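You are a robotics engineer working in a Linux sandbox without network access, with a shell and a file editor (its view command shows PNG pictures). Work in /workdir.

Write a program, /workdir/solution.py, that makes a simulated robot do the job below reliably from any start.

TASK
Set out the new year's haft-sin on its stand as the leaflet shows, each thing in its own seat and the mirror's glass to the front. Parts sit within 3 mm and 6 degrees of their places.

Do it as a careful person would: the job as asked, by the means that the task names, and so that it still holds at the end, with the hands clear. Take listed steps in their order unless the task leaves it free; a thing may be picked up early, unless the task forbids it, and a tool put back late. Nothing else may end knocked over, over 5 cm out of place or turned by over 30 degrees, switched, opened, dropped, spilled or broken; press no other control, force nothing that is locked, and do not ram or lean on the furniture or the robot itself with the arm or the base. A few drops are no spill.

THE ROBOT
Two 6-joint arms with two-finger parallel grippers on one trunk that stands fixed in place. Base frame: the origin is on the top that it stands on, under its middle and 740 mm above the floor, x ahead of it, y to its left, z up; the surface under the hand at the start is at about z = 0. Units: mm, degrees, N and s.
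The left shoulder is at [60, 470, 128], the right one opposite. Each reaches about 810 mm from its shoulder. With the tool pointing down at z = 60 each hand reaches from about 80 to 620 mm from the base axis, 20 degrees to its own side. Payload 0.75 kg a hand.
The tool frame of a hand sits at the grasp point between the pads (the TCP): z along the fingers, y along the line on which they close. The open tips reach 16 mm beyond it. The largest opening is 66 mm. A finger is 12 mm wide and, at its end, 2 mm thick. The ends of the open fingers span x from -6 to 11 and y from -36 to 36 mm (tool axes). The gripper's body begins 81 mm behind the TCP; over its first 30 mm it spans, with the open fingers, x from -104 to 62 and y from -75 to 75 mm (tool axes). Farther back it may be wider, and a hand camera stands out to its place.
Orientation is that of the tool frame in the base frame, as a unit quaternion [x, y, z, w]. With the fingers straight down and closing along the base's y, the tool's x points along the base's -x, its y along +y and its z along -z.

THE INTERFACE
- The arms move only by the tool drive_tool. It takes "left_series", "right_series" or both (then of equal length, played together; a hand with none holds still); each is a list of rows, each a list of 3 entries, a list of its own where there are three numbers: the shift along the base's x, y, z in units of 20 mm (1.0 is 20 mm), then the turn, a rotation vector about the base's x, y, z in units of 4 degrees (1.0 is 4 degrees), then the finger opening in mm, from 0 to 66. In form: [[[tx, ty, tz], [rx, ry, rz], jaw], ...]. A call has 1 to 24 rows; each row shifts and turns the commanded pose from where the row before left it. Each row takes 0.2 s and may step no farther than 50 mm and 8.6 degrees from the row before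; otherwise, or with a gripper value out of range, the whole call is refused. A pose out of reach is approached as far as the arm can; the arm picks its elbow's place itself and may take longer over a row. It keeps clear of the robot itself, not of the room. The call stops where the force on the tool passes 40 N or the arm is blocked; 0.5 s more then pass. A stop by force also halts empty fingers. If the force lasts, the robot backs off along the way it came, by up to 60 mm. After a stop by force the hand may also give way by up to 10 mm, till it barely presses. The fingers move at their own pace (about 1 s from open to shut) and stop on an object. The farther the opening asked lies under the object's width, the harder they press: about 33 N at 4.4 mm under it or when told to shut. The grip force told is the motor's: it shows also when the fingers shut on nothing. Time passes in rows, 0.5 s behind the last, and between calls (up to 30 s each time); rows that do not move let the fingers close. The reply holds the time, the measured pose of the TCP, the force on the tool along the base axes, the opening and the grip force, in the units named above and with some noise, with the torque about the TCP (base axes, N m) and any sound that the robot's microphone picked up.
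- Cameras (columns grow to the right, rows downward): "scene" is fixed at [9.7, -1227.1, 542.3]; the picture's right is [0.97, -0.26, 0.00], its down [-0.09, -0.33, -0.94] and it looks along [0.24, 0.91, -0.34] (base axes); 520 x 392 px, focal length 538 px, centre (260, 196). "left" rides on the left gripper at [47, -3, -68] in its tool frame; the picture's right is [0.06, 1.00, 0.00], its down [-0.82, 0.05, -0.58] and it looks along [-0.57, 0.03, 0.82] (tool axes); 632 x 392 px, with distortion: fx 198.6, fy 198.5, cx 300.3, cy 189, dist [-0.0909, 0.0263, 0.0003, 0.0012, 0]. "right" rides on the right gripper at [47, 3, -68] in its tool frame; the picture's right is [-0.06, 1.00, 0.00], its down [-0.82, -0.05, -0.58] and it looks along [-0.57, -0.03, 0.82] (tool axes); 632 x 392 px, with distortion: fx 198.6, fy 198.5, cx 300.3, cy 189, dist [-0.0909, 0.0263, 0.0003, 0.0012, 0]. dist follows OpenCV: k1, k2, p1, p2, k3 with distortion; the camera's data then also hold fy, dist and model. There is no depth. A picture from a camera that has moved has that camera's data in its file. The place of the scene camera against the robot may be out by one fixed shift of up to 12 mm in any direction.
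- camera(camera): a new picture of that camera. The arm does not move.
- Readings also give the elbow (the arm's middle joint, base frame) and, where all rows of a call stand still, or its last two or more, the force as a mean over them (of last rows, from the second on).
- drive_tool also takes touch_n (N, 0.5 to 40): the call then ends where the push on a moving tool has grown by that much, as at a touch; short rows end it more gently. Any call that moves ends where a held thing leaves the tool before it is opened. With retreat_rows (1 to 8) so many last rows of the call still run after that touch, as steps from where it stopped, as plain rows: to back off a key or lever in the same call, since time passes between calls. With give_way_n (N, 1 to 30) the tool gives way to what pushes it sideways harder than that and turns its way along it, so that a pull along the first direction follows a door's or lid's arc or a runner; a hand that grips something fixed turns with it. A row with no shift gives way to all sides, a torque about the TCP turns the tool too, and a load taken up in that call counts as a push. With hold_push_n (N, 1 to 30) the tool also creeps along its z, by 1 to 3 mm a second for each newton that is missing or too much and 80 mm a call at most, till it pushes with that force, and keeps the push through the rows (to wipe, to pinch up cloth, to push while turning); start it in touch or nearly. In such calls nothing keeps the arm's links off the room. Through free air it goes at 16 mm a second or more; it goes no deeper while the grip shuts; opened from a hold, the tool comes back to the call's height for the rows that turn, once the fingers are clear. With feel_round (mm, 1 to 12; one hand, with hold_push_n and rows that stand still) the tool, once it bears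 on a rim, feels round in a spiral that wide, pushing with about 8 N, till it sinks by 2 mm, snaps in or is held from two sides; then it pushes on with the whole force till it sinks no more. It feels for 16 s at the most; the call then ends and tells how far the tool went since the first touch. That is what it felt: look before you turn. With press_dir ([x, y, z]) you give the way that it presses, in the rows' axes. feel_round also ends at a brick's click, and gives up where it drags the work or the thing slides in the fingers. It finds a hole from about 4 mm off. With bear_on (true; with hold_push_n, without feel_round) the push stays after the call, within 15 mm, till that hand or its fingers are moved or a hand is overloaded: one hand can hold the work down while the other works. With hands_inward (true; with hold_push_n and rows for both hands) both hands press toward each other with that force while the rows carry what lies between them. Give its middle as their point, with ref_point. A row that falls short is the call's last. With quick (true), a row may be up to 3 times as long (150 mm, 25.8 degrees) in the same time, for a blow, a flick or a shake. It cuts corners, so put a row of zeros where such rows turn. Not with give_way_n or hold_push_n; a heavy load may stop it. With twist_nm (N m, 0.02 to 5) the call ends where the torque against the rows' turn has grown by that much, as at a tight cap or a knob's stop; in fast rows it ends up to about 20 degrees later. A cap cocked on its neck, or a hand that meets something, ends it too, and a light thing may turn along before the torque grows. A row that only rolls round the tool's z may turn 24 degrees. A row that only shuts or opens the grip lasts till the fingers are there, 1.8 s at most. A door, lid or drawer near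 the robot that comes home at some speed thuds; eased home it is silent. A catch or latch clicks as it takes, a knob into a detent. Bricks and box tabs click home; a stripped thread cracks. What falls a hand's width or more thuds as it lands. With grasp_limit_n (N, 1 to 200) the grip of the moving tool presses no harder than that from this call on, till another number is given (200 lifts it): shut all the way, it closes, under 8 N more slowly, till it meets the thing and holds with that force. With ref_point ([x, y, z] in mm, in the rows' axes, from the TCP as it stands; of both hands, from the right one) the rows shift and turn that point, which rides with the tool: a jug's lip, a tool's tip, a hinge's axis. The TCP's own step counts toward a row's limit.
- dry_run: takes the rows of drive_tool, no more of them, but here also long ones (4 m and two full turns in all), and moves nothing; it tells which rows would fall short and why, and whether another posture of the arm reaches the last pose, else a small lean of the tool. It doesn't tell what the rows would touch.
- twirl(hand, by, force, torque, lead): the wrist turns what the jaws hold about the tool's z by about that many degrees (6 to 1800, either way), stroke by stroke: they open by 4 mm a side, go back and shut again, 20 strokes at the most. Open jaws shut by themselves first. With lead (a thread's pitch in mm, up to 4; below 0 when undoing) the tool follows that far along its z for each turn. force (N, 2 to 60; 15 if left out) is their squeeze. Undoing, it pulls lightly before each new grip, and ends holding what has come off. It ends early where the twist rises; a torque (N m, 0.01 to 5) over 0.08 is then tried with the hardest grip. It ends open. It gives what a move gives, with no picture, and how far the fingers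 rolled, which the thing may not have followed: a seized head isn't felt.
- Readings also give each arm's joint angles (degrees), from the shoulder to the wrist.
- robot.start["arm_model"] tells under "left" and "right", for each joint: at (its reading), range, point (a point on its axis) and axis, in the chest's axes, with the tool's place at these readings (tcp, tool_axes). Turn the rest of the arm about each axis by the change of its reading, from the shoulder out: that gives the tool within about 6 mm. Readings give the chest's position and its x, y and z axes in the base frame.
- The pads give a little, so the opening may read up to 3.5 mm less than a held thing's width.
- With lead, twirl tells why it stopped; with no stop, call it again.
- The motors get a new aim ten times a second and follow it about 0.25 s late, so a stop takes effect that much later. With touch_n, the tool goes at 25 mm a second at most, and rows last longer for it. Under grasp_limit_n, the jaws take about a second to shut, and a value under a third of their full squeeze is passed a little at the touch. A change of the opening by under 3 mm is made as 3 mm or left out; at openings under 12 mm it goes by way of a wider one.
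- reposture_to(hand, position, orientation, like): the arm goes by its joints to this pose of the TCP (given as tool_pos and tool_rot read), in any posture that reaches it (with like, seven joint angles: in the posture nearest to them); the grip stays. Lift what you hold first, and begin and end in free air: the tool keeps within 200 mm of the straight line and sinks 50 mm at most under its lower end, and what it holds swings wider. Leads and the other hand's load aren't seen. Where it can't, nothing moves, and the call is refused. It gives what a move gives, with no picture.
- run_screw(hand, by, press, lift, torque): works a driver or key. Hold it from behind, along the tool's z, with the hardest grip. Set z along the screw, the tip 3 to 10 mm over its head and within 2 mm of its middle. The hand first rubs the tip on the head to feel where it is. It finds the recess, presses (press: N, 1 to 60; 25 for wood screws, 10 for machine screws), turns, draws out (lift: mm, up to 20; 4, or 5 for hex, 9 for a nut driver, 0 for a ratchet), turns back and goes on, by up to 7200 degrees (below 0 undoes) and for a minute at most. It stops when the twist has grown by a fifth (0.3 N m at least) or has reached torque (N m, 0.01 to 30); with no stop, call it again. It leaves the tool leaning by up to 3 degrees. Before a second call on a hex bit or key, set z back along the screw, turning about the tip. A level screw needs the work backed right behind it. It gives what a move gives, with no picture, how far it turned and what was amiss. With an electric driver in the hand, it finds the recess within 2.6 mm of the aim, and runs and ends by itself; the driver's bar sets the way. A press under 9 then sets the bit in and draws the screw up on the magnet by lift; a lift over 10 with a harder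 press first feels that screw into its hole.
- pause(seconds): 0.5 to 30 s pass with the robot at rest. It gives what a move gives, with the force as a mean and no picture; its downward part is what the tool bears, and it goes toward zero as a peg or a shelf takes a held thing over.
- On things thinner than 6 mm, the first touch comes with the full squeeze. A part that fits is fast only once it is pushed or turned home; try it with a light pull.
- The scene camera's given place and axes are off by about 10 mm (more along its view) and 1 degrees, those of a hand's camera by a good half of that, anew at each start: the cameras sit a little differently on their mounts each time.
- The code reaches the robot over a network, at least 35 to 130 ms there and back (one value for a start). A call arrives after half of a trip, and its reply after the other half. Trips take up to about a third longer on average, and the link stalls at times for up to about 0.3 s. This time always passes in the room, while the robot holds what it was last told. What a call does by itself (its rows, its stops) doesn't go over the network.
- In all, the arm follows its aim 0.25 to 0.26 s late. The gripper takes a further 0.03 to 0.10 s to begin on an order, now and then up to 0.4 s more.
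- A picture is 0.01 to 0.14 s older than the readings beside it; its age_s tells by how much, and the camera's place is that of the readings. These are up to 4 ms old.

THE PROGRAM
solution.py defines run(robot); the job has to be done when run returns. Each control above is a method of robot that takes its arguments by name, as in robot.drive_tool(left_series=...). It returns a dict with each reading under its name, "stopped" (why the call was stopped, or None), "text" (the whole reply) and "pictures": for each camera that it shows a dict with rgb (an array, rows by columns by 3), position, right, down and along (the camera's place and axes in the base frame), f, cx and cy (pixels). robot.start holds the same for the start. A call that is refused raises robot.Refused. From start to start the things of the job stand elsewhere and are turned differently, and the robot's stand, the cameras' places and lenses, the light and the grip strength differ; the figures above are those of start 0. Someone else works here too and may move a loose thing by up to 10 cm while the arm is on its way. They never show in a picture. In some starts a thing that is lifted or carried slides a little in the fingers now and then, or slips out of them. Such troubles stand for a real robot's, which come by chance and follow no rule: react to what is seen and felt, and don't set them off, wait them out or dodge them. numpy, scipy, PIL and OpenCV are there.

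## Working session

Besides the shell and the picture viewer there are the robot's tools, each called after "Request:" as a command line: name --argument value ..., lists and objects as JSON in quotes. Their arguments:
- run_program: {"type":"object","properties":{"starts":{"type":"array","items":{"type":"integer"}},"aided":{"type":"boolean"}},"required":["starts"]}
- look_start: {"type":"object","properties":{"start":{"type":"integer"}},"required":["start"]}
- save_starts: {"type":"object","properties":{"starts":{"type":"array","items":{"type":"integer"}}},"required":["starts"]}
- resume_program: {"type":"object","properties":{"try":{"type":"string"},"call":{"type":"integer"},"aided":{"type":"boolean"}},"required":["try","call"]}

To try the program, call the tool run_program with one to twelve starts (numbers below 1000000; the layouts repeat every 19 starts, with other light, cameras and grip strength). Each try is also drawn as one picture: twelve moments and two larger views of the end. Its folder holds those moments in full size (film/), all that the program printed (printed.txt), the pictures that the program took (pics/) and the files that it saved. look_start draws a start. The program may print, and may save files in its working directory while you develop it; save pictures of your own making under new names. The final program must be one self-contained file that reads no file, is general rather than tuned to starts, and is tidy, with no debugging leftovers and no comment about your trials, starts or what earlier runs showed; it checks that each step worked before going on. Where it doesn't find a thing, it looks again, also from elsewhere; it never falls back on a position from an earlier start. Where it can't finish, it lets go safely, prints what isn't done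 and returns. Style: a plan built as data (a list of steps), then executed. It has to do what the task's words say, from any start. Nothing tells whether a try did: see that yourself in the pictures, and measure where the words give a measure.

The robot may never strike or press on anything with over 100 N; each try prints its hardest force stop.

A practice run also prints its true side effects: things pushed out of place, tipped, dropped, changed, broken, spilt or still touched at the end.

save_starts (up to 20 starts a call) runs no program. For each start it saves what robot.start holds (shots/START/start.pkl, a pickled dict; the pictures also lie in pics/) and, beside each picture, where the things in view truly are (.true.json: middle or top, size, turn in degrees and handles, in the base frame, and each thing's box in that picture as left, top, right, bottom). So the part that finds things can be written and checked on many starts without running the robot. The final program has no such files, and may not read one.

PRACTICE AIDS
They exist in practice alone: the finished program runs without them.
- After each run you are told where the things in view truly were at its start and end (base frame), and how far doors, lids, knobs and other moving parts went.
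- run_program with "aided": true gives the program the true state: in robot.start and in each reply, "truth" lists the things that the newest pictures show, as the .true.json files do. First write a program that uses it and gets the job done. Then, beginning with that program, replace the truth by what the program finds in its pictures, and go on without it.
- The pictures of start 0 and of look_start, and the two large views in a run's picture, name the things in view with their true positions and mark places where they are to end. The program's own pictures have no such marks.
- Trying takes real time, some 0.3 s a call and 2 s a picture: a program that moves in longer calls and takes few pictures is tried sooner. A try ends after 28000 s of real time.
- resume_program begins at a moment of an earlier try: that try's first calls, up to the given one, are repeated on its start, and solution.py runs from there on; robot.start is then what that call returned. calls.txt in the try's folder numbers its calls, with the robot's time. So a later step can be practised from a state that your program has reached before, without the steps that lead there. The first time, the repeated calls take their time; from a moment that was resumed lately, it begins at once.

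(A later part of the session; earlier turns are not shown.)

View /workdir/v/a.png

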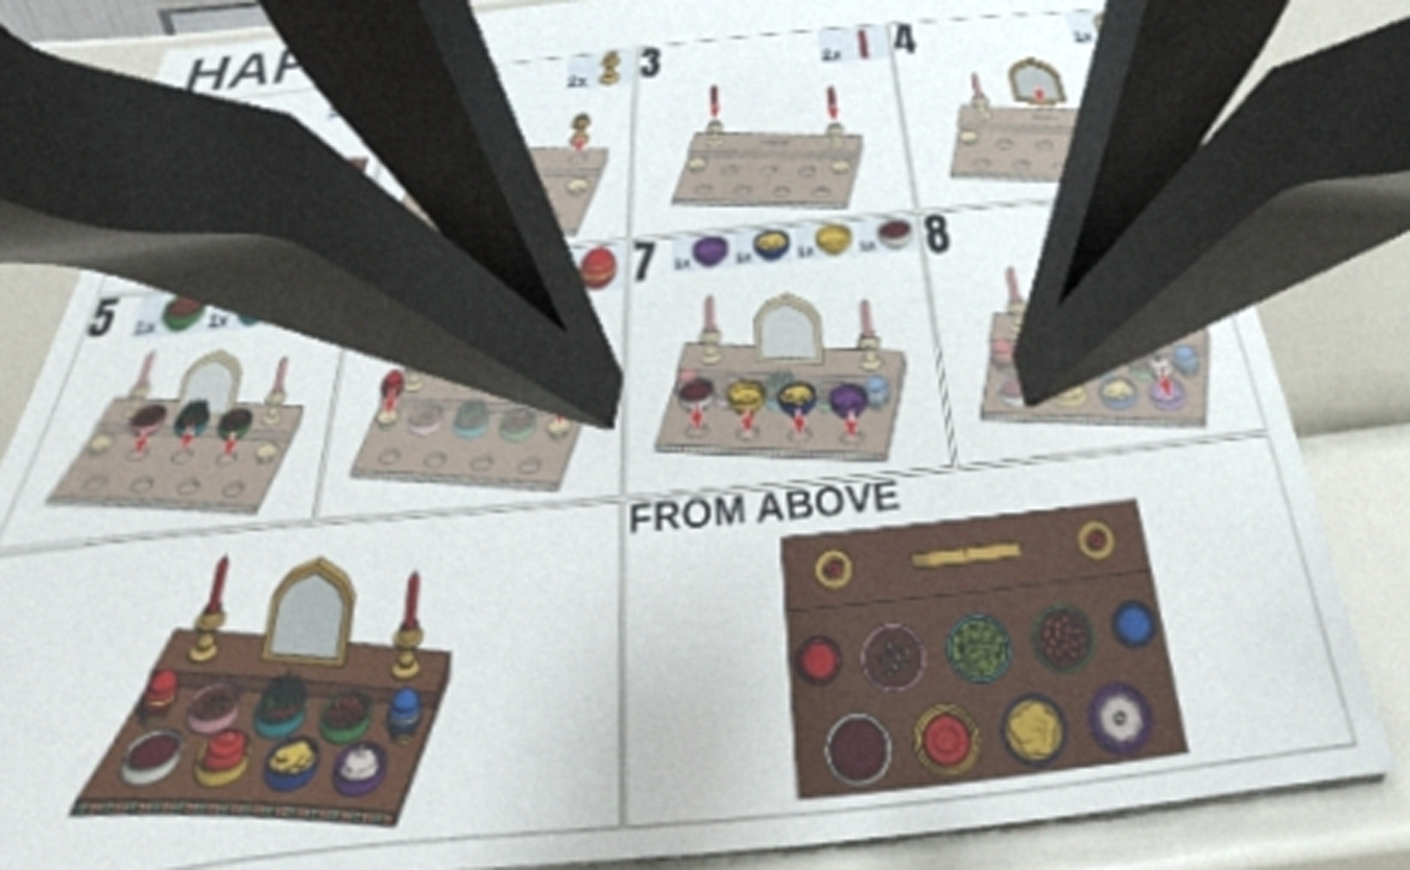

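View /workdir/v/b.png

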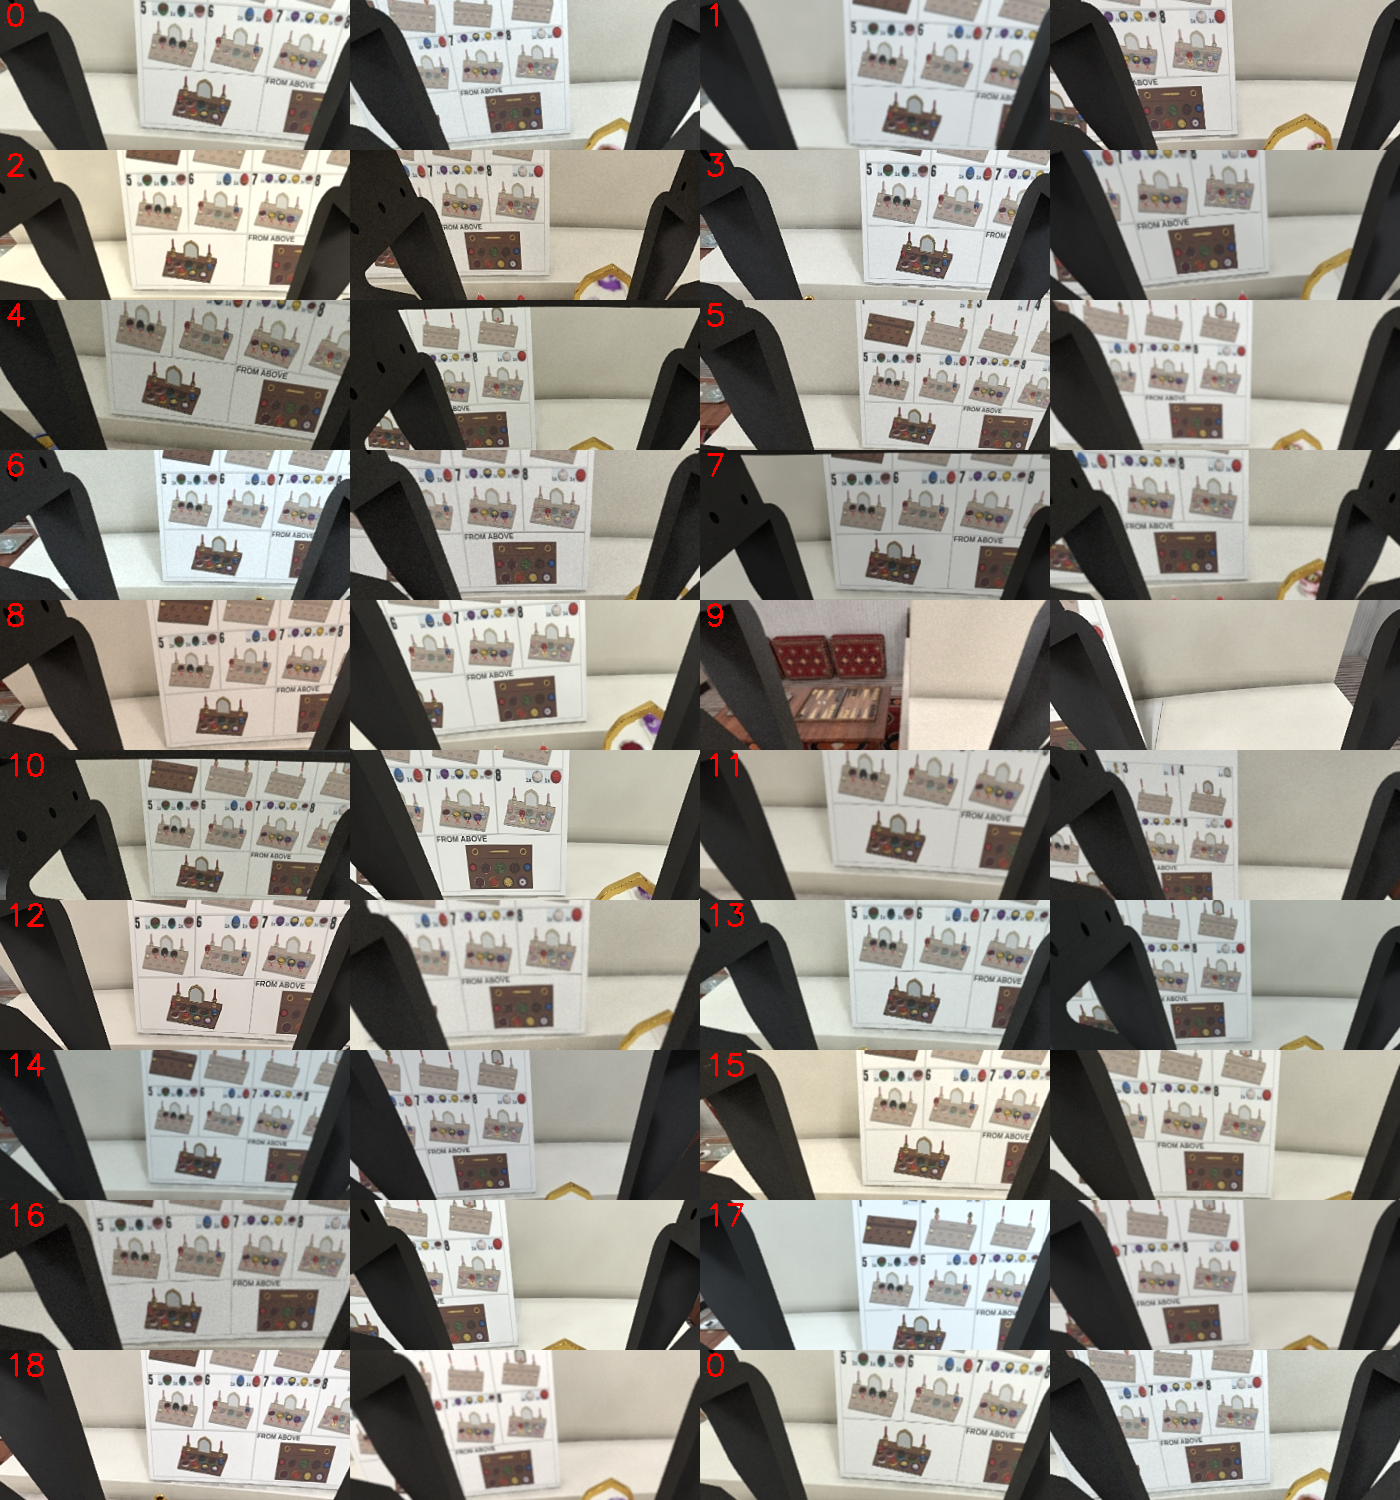

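```bash
cd /workdir && mkdir -p dev && cat > dev/kin.py <<'E'
import numpy as np
from scipy.spatial.transform import Rotation as Rot
def rot(axis,deg):
    return Rot.from_rotvec(np.asarray(axis,float)*np.radians(deg)).as_matrix()
X,Y,Z=np.eye(3)
DOWN=np.diag([-1.,1.,-1.])
def orient(yaw,tilt,roll=0):
    return rot(Z,yaw)@rot(Y,-tilt)@rot(X,roll)@DOWN
UP=np.hypot(300,60); OFF=np.degrees(np.arctan2(60,300)); FORE=300.; HAND=199.7
def shoulder(side): return np.array([60.,470. if side=='left' else -470.,128.])
def sg(side): return -1 if side=='left' else 1
def fk(side,q,frames=False):
    s=sg(side)
    R1=rot(Z,s*q[0]); R2=R1@rot(Y,q[1]); p0=shoulder(side)
    el=p0+R2@[60,0,300.]
    R3=R2@rot(Y,q[2]); wr=el+R3@[0,0,FORE]
    R4=R3@rot(Z,s*q[3]); R5=R4@rot(Y,q[4]); R6=R5@rot(Z,s*q[5])
    tcp=wr+R6@[0,0,HAND]
    if frames: return tcp,R6,[(p0,s*Z),(p0,R1[:,1]),(el,R1[:,1]),(wr,s*R3[:,2]),(wr,R4[:,1]),(wr,s*R5[:,2])]
    return tcp,R6
def ik(side,p,R):
    s=sg(side); w=np.asarray(p,float)-R[:,2]*HAND-shoulder(side)
    r=np.hypot(w[0],w[1]); d=np.linalg.norm(w)
    if d>UP+FORE-1: return None
    h=np.degrees(np.arctan2(w[1],w[0]))
    a=np.degrees(np.arctan2(r,w[2]))-np.degrees(np.arccos((UP**2+d*d-FORE**2)/(2*UP*d)))
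    b=180-np.degrees(np.arccos((UP**2+FORE**2-d*d)/(2*UP*FORE)))
    q1=a-OFF; q2=b+OFF
    M=(rot(Z,h)@rot(Y,q1+q2)).T@R
    q3=np.degrees(np.arctan2(M[1,2],M[0,2])); q4=np.degrees(np.arccos(M[2,2])); q5=np.degrees(np.arctan2(M[2,1],-M[2,0]))
    return np.array([s*h,q1,q2,s*q3,q4,s*q5])
def q6(o,side):
    q=o[side+'_joint angles']; return np.array([q[0],q[1],q[3],q[4],q[5],q[6]])
def pose(o,side): return np.array(o[side+'_tool_pos']),Rot.from_quat(o[side+'_tool_rot']).as_matrix()
def rv(R): return Rot.from_matrix(R).as_rotvec(degrees=True)
E
python3 - <<'E'
import sys; sys.path.insert(0,'/workdir/dev')
from kin import *
import pickle
np.set_printoptions(precision=2,suppress=True,linewidth=200)
for s in range(19):
    d=pickle.load(open(f'/workdir/shots/{s}/start.pkl','rb'))
    for side in ['left','right']:
        m=d['arm_model'][side]; q=np.array(m['at'])[[0,1,3,4,5,6]]
        p,R=fk(side,q); pr,Rr=pose(d,side); c=d['pictures'][side]
        Rc=np.array([c['right'],c['down'],c['along']]).T
        print(s,side[0],p-pr,rv(R@Rr.T),'ik',np.abs(ik(side,p,R)-q).max().round(3),'cam',R.T@(c['position']-p),rv(R.T@Rc),c['f'],c['cx'],c['cy'],c['dist'][:2]) if s<6 else None
E
```

```text
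0 l [ 0.11 -0.55 -0.37] [-0.04  0.01 -0.02] ik 0.0 cam [ 47.37  -3.21 -69.08] [-28.18 -26.46  83.48] 198.6 300.3 189.0 [-0.09  0.03]
0 r [ 0.09  0.55 -0.1 ] [ 0.01 -0.02  0.01] ik 0.0 cam [ 47.53   2.66 -69.9 ] [-26.94 -28.56  90.16] 198.6 300.3 189.0 [-0.09  0.03]
1 l [ 0.34 -0.43  0.14] [-0.01  0.   -0.04] ik 0.0 cam [ 48.15  -2.04 -69.03] [-28.02 -26.41  83.6 ] 198.6 300.3 189.0 [-0.09  0.03]
1 r [-0.02  0.19 -0.3 ] [-0.01  0.04  0.09] ik 0.0 cam [ 47.14   2.92 -70.07] [-26.81 -28.5   90.28] 198.6 300.3 189.0 [-0.09  0.03]
2 l [ 0.06 -0.32 -0.24] [-0.07  0.06 -0.07] ik 0.0 cam [ 47.98  -3.11 -69.29] [-28.19 -26.42  83.57] 198.6 300.3 189.0 [-0.09  0.03]
2 r [-0.04  0.13 -0.14] [ 0.03  0.1  -0.05] ik 0.0 cam [ 46.99   2.73 -69.15] [-26.94 -28.5   90.23] 198.6 300.3 189.0 [-0.09  0.03]
3 l [ 0.33 -0.35 -0.07] [ 0.01  0.01 -0.03] ik 0.0 cam [ 47.5   -1.95 -68.84] [-28.1  -26.47  83.56] 198.6 300.3 189.0 [-0.09  0.03]
3 r [ 0.18  0.2  -0.17] [-0.02  0.09 -0.04] ik 0.0 cam [ 47.31   2.59 -69.68] [-26.89 -28.56  90.2 ] 198.6 300.3 189.0 [-0.09  0.03]
4 l [ 0.15 -0.49 -0.26] [ 0.    0.03 -0.  ] ik 0.0 cam [ 47.25  -1.94 -69.12] [-28.13 -26.46  83.54] 198.6 300.3 189.0 [-0.09  0.03]
4 r [ 0.21  0.23 -0.02] [-0.01  0.09  0.01] ik 0.0 cam [ 46.94   2.46 -69.73] [-26.89 -28.57  90.22] 198.6 300.3 189.0 [-0.09  0.03]
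5 l [ 0.41 -0.47  0.02] [-0.06  0.04 -0.08] ik 0.0 cam [ 47.37  -2.96 -68.74] [-28.16 -26.46  83.58] 198.6 300.3 189.0 [-0.09  0.03]
5 r [-0.02  0.19  0.04] [0.07 0.05 0.12] ik 0.0 cam [ 47.23   2.68 -69.12] [-26.93 -28.56  90.27] 198.6 300.3 189.0 [-0.09  0.03]
```

```bash
cd /workdir && cat > dev/drv.py <<'E'
import numpy as np, pickle, time
from kin import *
LOG=[]
class Arm:
    def __init__(s, robot, side):
        s.r=robot; s.side=side; s.last=robot.start
        s.p,s.R=pose(robot.start,side); s.jaw=66
    def go(s,p,R,jaw=None,step=30,still=2,**kw):
        if jaw is not None: s.jaw=jaw
        d=np.array(p,float)-s.p; v=rv(R@s.R.T)
        n=int(max(1,np.ceil(np.linalg.norm(d)/step),np.ceil(np.linalg.norm(v)/8)))
        rows=[[list(d/n/20),list(v/n/4),s.jaw]]*n+[[[0,0,0],[0,0,0],s.jaw]]*still
        while rows:
            o=s.r.drive_tool(**{s.side+'_series':rows[:24]},**kw); rows=rows[24:]
        s.p=np.array(p,float); s.R=R; s.last=o
        if o['stopped']: print('STOP',o['stopped'])
        LOG.append(dict(kind='move',side=s.side,cp=s.p,cR=s.R,jaw=s.jaw,o={k:v for k,v in o.items() if k not in('pictures',)}))
        return o
    def snap(s,tag=None):
        o=s.r.camera(camera=s.side)
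        LOG.append(dict(kind='pic',side=s.side,tag=tag,cp=s.p,cR=s.R,pic=o['pictures'][s.side],o={k:v for k,v in s.last.items() if k!='pictures'},truth=o.get('truth')))
        return o['pictures'][s.side]
def ok(side,p,R):
    q=ik(side,p,R)
    return q is not None and q[2]>28 and q[1]<68 and q[1]>-60 and q[2]<160 and abs(q[3])<90 and 15<q[4]<122 and abs(q[5])<170
def path_ok(side,p0,R0,p1,R1):
    v=rv(R1@R0.T)
    return all(ok(side,p0+(p1-p0)*t,rot(v,t)@R0) for t in np.linspace(0.1,1,10))
def save(robot):
    pickle.dump(dict(log=LOG,start=robot.start),open('log.pkl','wb'))
E
cat > solution.py <<'E'
import sys; sys.path.insert(0,'/workdir/dev')
from drv import *
def run(robot):
    rng=np.random.default_rng(int(abs(robot.start['left_tool_pos'][1])*10))
    T={t['name']:t for t in robot.start['truth']}
    y0=T['arched mirror']['centre'][1]+285
    A={s:Arm(robot,s) for s in ['left','right']}
    for s in A: A[s].go([300,-sg(s)*420,260],DOWN)
    for s,a in A.items():
        for j in [66,50,35,20,0,66]:
            a.go(a.p,a.R,jaw=j,still=5); a.snap(('jaw',j))
        n=0
        while n<32:
            h=rng.uniform(130,260)
            yaw=rng.uniform(-70,70)+sg(s)*30; tilt=rng.uniform(-15,35); roll=rng.normal()*6
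            R=orient(yaw,tilt,roll)
            # the camera looks about at the stand
            tgt=np.array([336+rng.normal()*25,y0+rng.normal()*70,25])
            look=R@np.array([0.05,0,1.]); p=tgt+look*((h-25)/look[2])
            if p[0]>400 or p[0]<130 or (p[2]<190 and (p[0]>340 or abs(p[1]-y0)>130)): continue
            if not ok(s,p,R): continue
            if not path_ok(s,a.p,a.R,p,R): continue
            if n==0 and p[2]<200: continue
            a.go(p,R); a.snap(('stand',)); n+=1
        a.go([260,y0*0.3-sg(s)*150,260],DOWN)
        a.go([300,-sg(s)*420,260],DOWN)
    save(robot)
E
```

```text
(no output)
```

Request:
run_program --starts '[0,1,4,9]' --aided true

```text
start 0: the program ran to its end; ended at 207 s after 158 calls; force stops 0; side effects: none; picture: runs/004_start0/film.png
truly, at the start (base frame, mm): white sumac bowl middle [482.0, -409.0, 21.0], turned 33.0 degrees; small yellow bowl middle [271.0, 346.0, 23.0], turned -84.0 degrees; blue coin bowl middle [383.0, 367.0, 25.0], turned -141.0 degrees; small purple bowl middle [228.0, -321.0, 23.0], turned 35.0 degrees; pink pudding bowl middle [438.0, -294.0, 23.0], turned 80.0 degrees; teal sprout bowl middle [75.0, 126.0, 31.0], turned -129.0 degrees; small red apple middle [350.0, 235.0, 26.0], turned -90.0 degrees; garlic bulb middle [340.0, -201.0, 26.0], turned 34.0 degrees; red wooden egg middle [470.0, 325.0, 33.0], turned -90.0 degrees; blue wooden egg middle [440.0, 245.0, 33.0], turned -90.0 degrees; arched mirror middle [505.0, -275.0, 81.0], turned -90.0 degrees; brass candlestick middle [260.0, 270.0, 40.0], turned 117.0 degrees; red candle middle [510.0, -65.0, 49.0], turned -90.0 degrees; brass candlestick middle [493.0, 271.0, 40.0], turned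 -91.0 degrees; red candle middle [510.0, -135.0, 49.0], turned -90.0 degrees; haft-sin stand middle [336.0, 10.0, 24.0], turned -90.0 degrees
truly, at the end (base frame, mm): white sumac bowl middle [482.0, -409.0, 21.0], turned 33.0 degrees; small yellow bowl middle [271.0, 346.0, 23.0], turned -84.0 degrees; blue coin bowl middle [383.0, 367.0, 25.0], turned -141.0 degrees; small purple bowl middle [228.0, -321.0, 23.0], turned 35.0 degrees; pink pudding bowl middle [438.0, -294.0, 23.0], turned 80.0 degrees; teal sprout bowl middle [75.0, 126.0, 31.0], turned -129.0 degrees; green oleaster bowl middle [78.0, -95.0, 21.0], turned 132.0 degrees; small red apple middle [350.0, 235.0, 26.0], turned -90.0 degrees; garlic bulb middle [340.0, -201.0, 26.0], turned 34.0 degrees; red wooden egg middle [470.0, 325.0, 33.0], turned -90.0 degrees; blue wooden egg middle [440.0, 245.0, 33.0], turned -90.0 degrees; arched mirror middle [505.0, -275.0, 81.0], turned -90.0 degrees; brass candlestick middle [260.0, 270.0, 40.0], turned 117.0 degrees; red candle middle [510.0, -65.0, 49.0], turned -90.0 degrees; brass candlestick middle [493.0, 271.0, 40.0], turned -91.0 degrees; red candle middle [510.0, -135.0, 49.0], turned -90.0 degrees

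start 1: the program ran to its end; ended at 208 s after 158 calls; force stops 0; side effects: none; picture: runs/004_start1/film.png
truly, at the start (base frame, mm): white sumac bowl middle [137.0, -113.0, 21.0], turned -33.0 degrees; small yellow bowl middle [134.0, 339.0, 17.0], turned -120.0 degrees; blue coin bowl middle [399.0, 420.0, 25.0], turned -115.0 degrees; small purple bowl middle [143.0, -294.0, 17.0], turned 154.0 degrees; pink pudding bowl middle [422.0, -248.0, 23.0], turned -175.0 degrees; teal sprout bowl middle [243.0, 340.0, 37.0], turned 58.0 degrees; green oleaster bowl middle [280.0, -127.0, 27.0], turned 137.0 degrees; small red apple middle [508.0, 410.0, 26.0], turned 113.0 degrees; garlic bulb middle [435.0, -112.0, 26.0], turned -90.0 degrees; red wooden egg middle [351.0, 548.0, 24.0], turned 155.0 degrees; blue wooden egg middle [513.0, 268.0, 30.0], turned 124.0 degrees; arched mirror middle [505.0, -175.0, 81.0], turned -90.0 degrees; brass candlestick middle [510.0, 348.0, 40.0], turned 8.0 degrees; red candle middle [510.0, 35.0, 49.0], turned -90.0 degrees; red candle middle [510.0, -35.0, 49.0], turned -90.0 degrees; haft-sin stand middle [336.0, 110.0, 24.0], turned -90.0 degrees
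truly, at the end (base frame, mm): small yellow bowl middle [134.0, 339.0, 17.0], turned -120.0 degrees; blue coin bowl middle [399.0, 420.0, 25.0], turned -115.0 degrees; small purple bowl middle [143.0, -294.0, 17.0], turned 154.0 degrees; pink pudding bowl middle [422.0, -248.0, 23.0], turned -175.0 degrees; teal sprout bowl middle [243.0, 340.0, 37.0], turned 58.0 degrees; green oleaster bowl middle [280.0, -127.0, 27.0], turned 137.0 degrees; small red apple middle [508.0, 410.0, 26.0], turned 113.0 degrees; garlic bulb middle [435.0, -112.0, 26.0], turned -90.0 degrees; red wooden egg middle [351.0, 548.0, 24.0], turned 155.0 degrees; blue wooden egg middle [513.0, 268.0, 30.0], turned 124.0 degrees; arched mirror middle [505.0, -175.0, 81.0], turned -90.0 degrees; brass candlestick middle [510.0, 348.0, 40.0], turned 8.0 degrees; red candle middle [510.0, 35.0, 49.0], turned -90.0 degrees; brass candlestick middle [180.0, 55.0, 34.0], turned 173.0 degrees; red candle middle [510.0, -35.0, 49.0], turned -90.0 degrees; haft-sin stand middle [336.0, 110.0, 24.0], turned -90.0 degrees

start 4: the program ran to its end; ended at 214 s after 158 calls; force stops 0; side effects: none; picture: runs/004_start4/film.png
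truly, at the start (base frame, mm): white sumac bowl middle [462.0, -371.0, 21.0], turned -69.0 degrees; small yellow bowl middle [306.0, 389.0, 23.0], turned -164.0 degrees; blue coin bowl middle [523.0, 402.0, 25.0], turned -101.0 degrees; small purple bowl middle [86.0, -225.0, 17.0], turned 131.0 degrees; pink pudding bowl middle [420.0, -203.0, 23.0], turned 107.0 degrees; teal sprout bowl middle [177.0, 111.0, 31.0], turned -91.0 degrees; green oleaster bowl middle [338.0, -150.0, 27.0], turned -178.0 degrees; small red apple middle [431.0, 411.0, 26.0], turned -133.0 degrees; garlic bulb middle [500.0, 52.0, 26.0], turned -97.0 degrees; red wooden egg middle [504.0, 277.0, 30.0], turned 127.0 degrees; blue wooden egg middle [440.0, 295.0, 33.0], turned -90.0 degrees; arched mirror middle [505.0, -225.0, 81.0], turned -90.0 degrees; brass candlestick middle [328.0, 319.0, 40.0], turned -100.0 degrees; red candle middle [510.0, -15.0, 49.0], turned -90.0 degrees; brass candlestick middle [494.0, 111.0, 40.0], turned -176.0 degrees; red candle middle [510.0, -85.0, 49.0], turned -90.0 degrees
truly, at the end (base frame, mm): white sumac bowl middle [462.0, -371.0, 21.0], turned -69.0 degrees; small yellow bowl middle [306.0, 389.0, 23.0], turned -164.0 degrees; blue coin bowl middle [523.0, 402.0, 25.0], turned -101.0 degrees; small purple bowl middle [86.0, -225.0, 17.0], turned 131.0 degrees; pink pudding bowl middle [420.0, -203.0, 23.0], turned 107.0 degrees; teal sprout bowl middle [177.0, 111.0, 31.0], turned -91.0 degrees; green oleaster bowl middle [338.0, -150.0, 27.0], turned -178.0 degrees; small red apple middle [431.0, 411.0, 26.0], turned -133.0 degrees; garlic bulb middle [500.0, 52.0, 26.0], turned -97.0 degrees; red wooden egg middle [504.0, 277.0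, 30.0], turned 127.0 degrees; blue wooden egg middle [440.0, 295.0, 33.0], turned -90.0 degrees; arched mirror middle [505.0, -225.0, 81.0], turned -90.0 degrees; brass candlestick middle [328.0, 319.0, 40.0], turned -100.0 degrees; red candle middle [510.0, -15.0, 49.0], turned -90.0 degrees; brass candlestick middle [494.0, 111.0, 40.0], turned -176.0 degrees; red candle middle [510.0, -85.0, 49.0], turned -90.0 degrees

start 9: the program ran to its end; ended at 209 s after 158 calls; force stops 0; side effects: none; picture: runs/004_start9/film.png
truly, at the start (base frame, mm): white sumac bowl middle [238.0, -348.0, 27.0], turned -12.0 degrees; small yellow bowl middle [233.0, 276.0, 23.0], turned -124.0 degrees; blue coin bowl middle [431.0, 406.0, 19.0], turned 110.0 degrees; small purple bowl middle [204.0, -439.0, 18.0], turned 28.0 degrees; pink pudding bowl middle [270.0, -259.0, 23.0], turned -7.0 degrees; teal sprout bowl middle [501.0, -28.0, 37.0], turned -90.0 degrees; green oleaster bowl middle [306.0, -463.0, 21.0], turned -76.0 degrees; small red apple middle [87.0, 51.0, 20.0], turned 131.0 degrees; garlic bulb middle [355.0, -257.0, 26.0], turned -142.0 degrees; red wooden egg middle [314.0, 171.0, 30.0], turned 71.0 degrees; blue wooden egg middle [440.0, 195.0, 33.0], turned -90.0 degrees; arched mirror middle [505.0, -325.0, 81.0], turned -90.0 degrees; brass candlestick middle [515.0, 172.0, 40.0], turned -107.0 degrees; red candle middle [510.0, -115.0, 49.0], turned -90.0 degrees; brass candlestick middle [389.0, 162.0, 40.0], turned 172.0 degrees; red candle middle [510.0, -185.0, 49.0], turned -90.0 degrees
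truly, at the end (base frame, mm): white sumac bowl middle [238.0, -348.0, 27.0], turned -12.0 degrees; small yellow bowl middle [233.0, 276.0, 23.0], turned -124.0 degrees; blue coin bowl middle [431.0, 406.0, 19.0], turned 110.0 degrees; small purple bowl middle [204.0, -439.0, 18.0], turned 28.0 degrees; pink pudding bowl middle [270.0, -259.0, 23.0], turned -7.0 degrees; teal sprout bowl middle [501.0, -28.0, 37.0], turned -90.0 degrees; green oleaster bowl middle [306.0, -463.0, 21.0], turned -76.0 degrees; small red apple middle [87.0, 51.0, 20.0], turned 131.0 degrees; garlic bulb middle [355.0, -257.0, 26.0], turned -142.0 degrees; red wooden egg middle [314.0, 171.0, 30.0], turned 71.0 degrees; blue wooden egg middle [440.0, 195.0, 33.0], turned -90.0 degrees; arched mirror middle [505.0, -325.0, 81.0], turned -90.0 degrees; brass candlestick middle [515.0, 172.0, 40.0], turned -107.0 degrees; red candle middle [510.0, -115.0, 49.0], turned -90.0 degrees; brass candlestick middle [389.0, 162.0, 40.0], turned 172.0 degrees; red candle middle [510.0, -185.0, 49.0], turned -90.0 degrees
```

```bash
cd /workdir && ls -la --time-style=full-iso runs/004_start*/log.pkl runs/004_start*/solution.py && cat > dev/vw.py <<'E'
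import cv2,numpy as np,pickle
def sheet(ims,path,cols=2,scale=1,labels=None):
    out=[]
    for i,im in enumerate(ims):
        im=np.ascontiguousarray(im)
        if im.ndim==2: im=np.dstack([im]*3)
        im=np.clip(im,0,255).astype(np.uint8)
        if scale!=1: im=cv2.resize(im,None,fx=scale,fy=scale,interpolation=cv2.INTER_CUBIC if scale>1 else cv2.INTER_AREA)
        im=im.copy()
        if labels: cv2.putText(im,str(labels[i]),(3,14),0,0.45,(255,0,255),1)
        out.append(im)
    H=max(i.shape[0] for i in out); W=max(i.shape[1] for i in out)
    out=[np.pad(i,((0,H-i.shape[0]),(0,W-i.shape[1]),(0,0))) for i in out]
    while len(out)%cols: out.append(out[0]*0)
    cv2.imwrite(path,np.vstack([np.hstack(out[i:i+cols]) for i in range(0,len(out),cols)])[:,:,::-1])
def load(run): return pickle.load(open(f'/workdir/runs/{run}/log.pkl','rb'))
E
cd dev && python3 - <<'E'
from vw import *
d=load('004_start0'); P=[l for l in d['log'] if l['kind']=='pic']
print(P[0]['truth'] is None, len(P))
sheet([P[i]['pic']['rgb'] for i in [0,2,4,7,9,12,48,50]],'../v/a.png')
E
```

```text
-rw-r--r-- 1 agent agent 59198032 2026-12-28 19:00:14.708420875 +0000 runs/004_start0/log.pkl
-rw-r--r-- 1 agent agent     1235 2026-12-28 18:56:58.631250251 +0000 runs/004_start0/solution.py
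-rw-r--r-- 1 agent agent 59202219 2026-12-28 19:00:18.076420723 +0000 runs/004_start1/log.pkl
-rw-r--r-- 1 agent agent     1235 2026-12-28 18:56:59.653348612 +0000 runs/004_start1/solution.py
-rw-r--r-- 1 agent agent 59202614 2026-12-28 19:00:19.008420682 +0000 runs/004_start4/log.pkl
-rw-r--r-- 1 agent agent     1235 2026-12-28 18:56:58.566464036 +0000 runs/004_start4/solution.py
-rw-r--r-- 1 agent agent 59202495 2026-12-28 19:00:20.536420613 +0000 runs/004_start9/log.pkl
-rw-r--r-- 1 agent agent     1235 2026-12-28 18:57:00.021189026 +0000 runs/004_start9/solution.py
False 76
```

View /workdir/v/a.png

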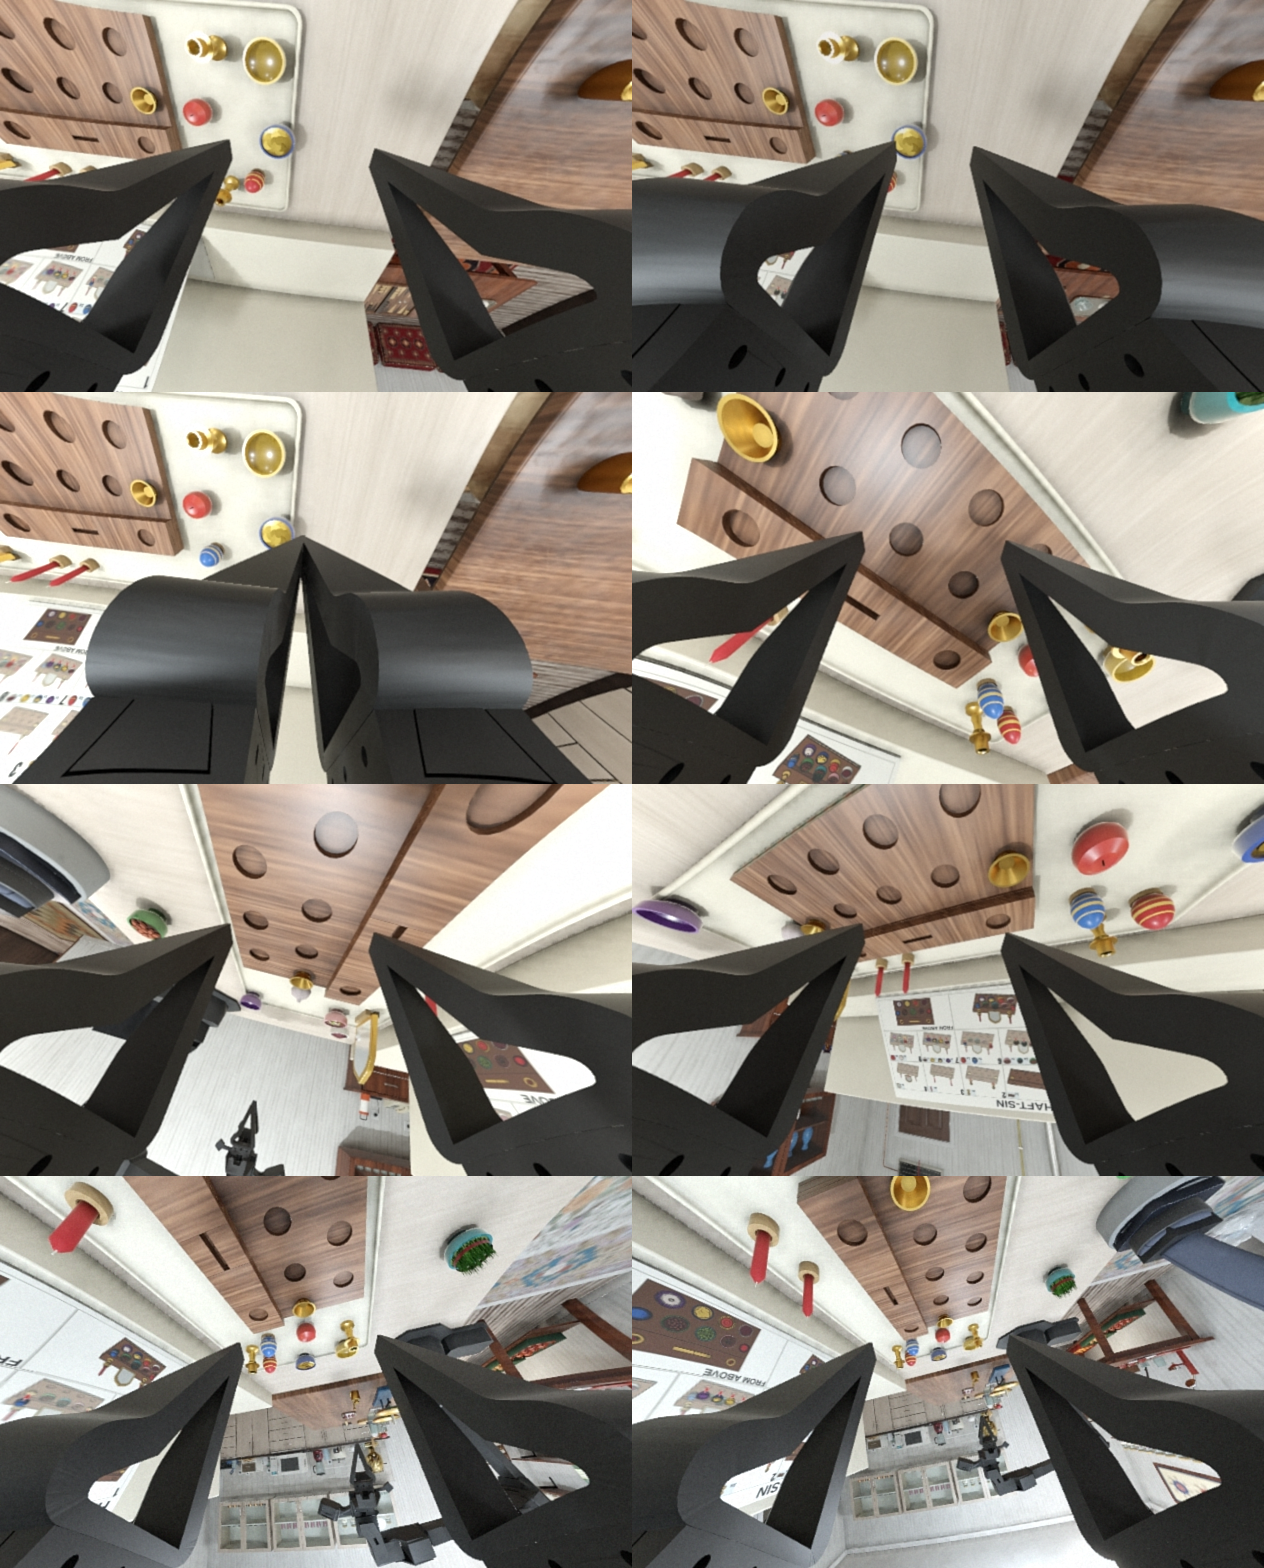

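```bash
cd /workdir/dev && cat > cam.py <<'E'
import numpy as np, cv2
from kin import *
class Cam:
    def __init__(s,pic):
        s.rgb=pic['rgb']; s.p=np.array(pic['position'],float)
        R=np.array([pic['right'],pic['down'],pic['along']],float).T
        u,_,v=np.linalg.svd(R); s.R=u@v
        s.f=np.array([pic['f'],pic.get('fy',pic['f'])]); s.c=np.array([pic['cx'],pic['cy']]); s.k=np.array(pic.get('dist',np.zeros(5)),float)
        s.H,s.W=s.rgb.shape[:2]
    def pix(s,P):
        z=np.maximum(P[...,2],1e-3); x=P[...,0]/z; y=P[...,1]/z
        r2=x*x+y*y; k1,k2,p1,p2,k3=s.k; g=1+r2*(k1+r2*(k2+r2*k3))
        return np.stack([(x*g+2*p1*x*y+p2*(r2+2*x*x))*s.f[0]+s.c[0],(y*g+p1*(r2+2*y*y)+2*p2*x*y)*s.f[1]+s.c[1]],-1)
    def project(s,P,p=None,R=None):
        p=s.p if p is None else p; R=s.R if R is None else R
        return s.pix((P-p)@R)
    def rays(s,uv):
        uv=np.asarray(uv,float); t=(uv-s.c)/s.f; n=t.copy()
        for _ in range(30):
            n+=0.7*(t-(s.pix(np.concatenate([n,np.ones(n.shape[:-1]+(1,))],-1))-s.c)/s.f)
        return np.concatenate([n,np.ones(n.shape[:-1]+(1,))],-1)
    def top(s,x0,x1,y0,y1,z,res=1.,p=None,R=None):
        xs=np.arange(x1,x0,-res); ys=np.arange(y1,y0,-res)
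        P=np.stack(np.broadcast_arrays(xs[:,None],ys[None],z),-1).astype(float)
        uv=s.project(P,p,R).astype(np.float32)
        return cv2.remap(s.rgb,uv[...,0],uv[...,1],cv2.INTER_CUBIC)
E
python3 - <<'E'
from vw import *; from cam import *
ims=[]
for run,y0 in [('004_start0',10),('004_start1',110)]:
    d=load(run); P=[l for l in d['log'] if l['kind']=='pic' and l['tag'][0]=='stand']
    sc=[]
    for l in P:
        c=Cam(l['pic']); uv=c.project(np.array([[228,y0-168,24],[228,y0+168,24],[444,y0-168,24],[444,y0+168,24.]]))
        sc.append(-np.abs(uv-[300,70]).max(0)@[1,2.5])
    for i in np.argsort(sc)[::-1][:2]:
        ims.append(Cam(P[i]['pic']).top(196,476,y0-200,y0+200,24,0.6)); print(i,P[i]['cp'])
sheet(ims,'../v/a.png')
E
```

```text
47 [ 376.17321913 -231.80412816  259.99378494]
14 [199.91859205 133.97699206 253.09547645]
39 [322.92164164 -87.14560888 255.11951074]
36 [ 290.02971389 -107.39965764  228.72379348]
```

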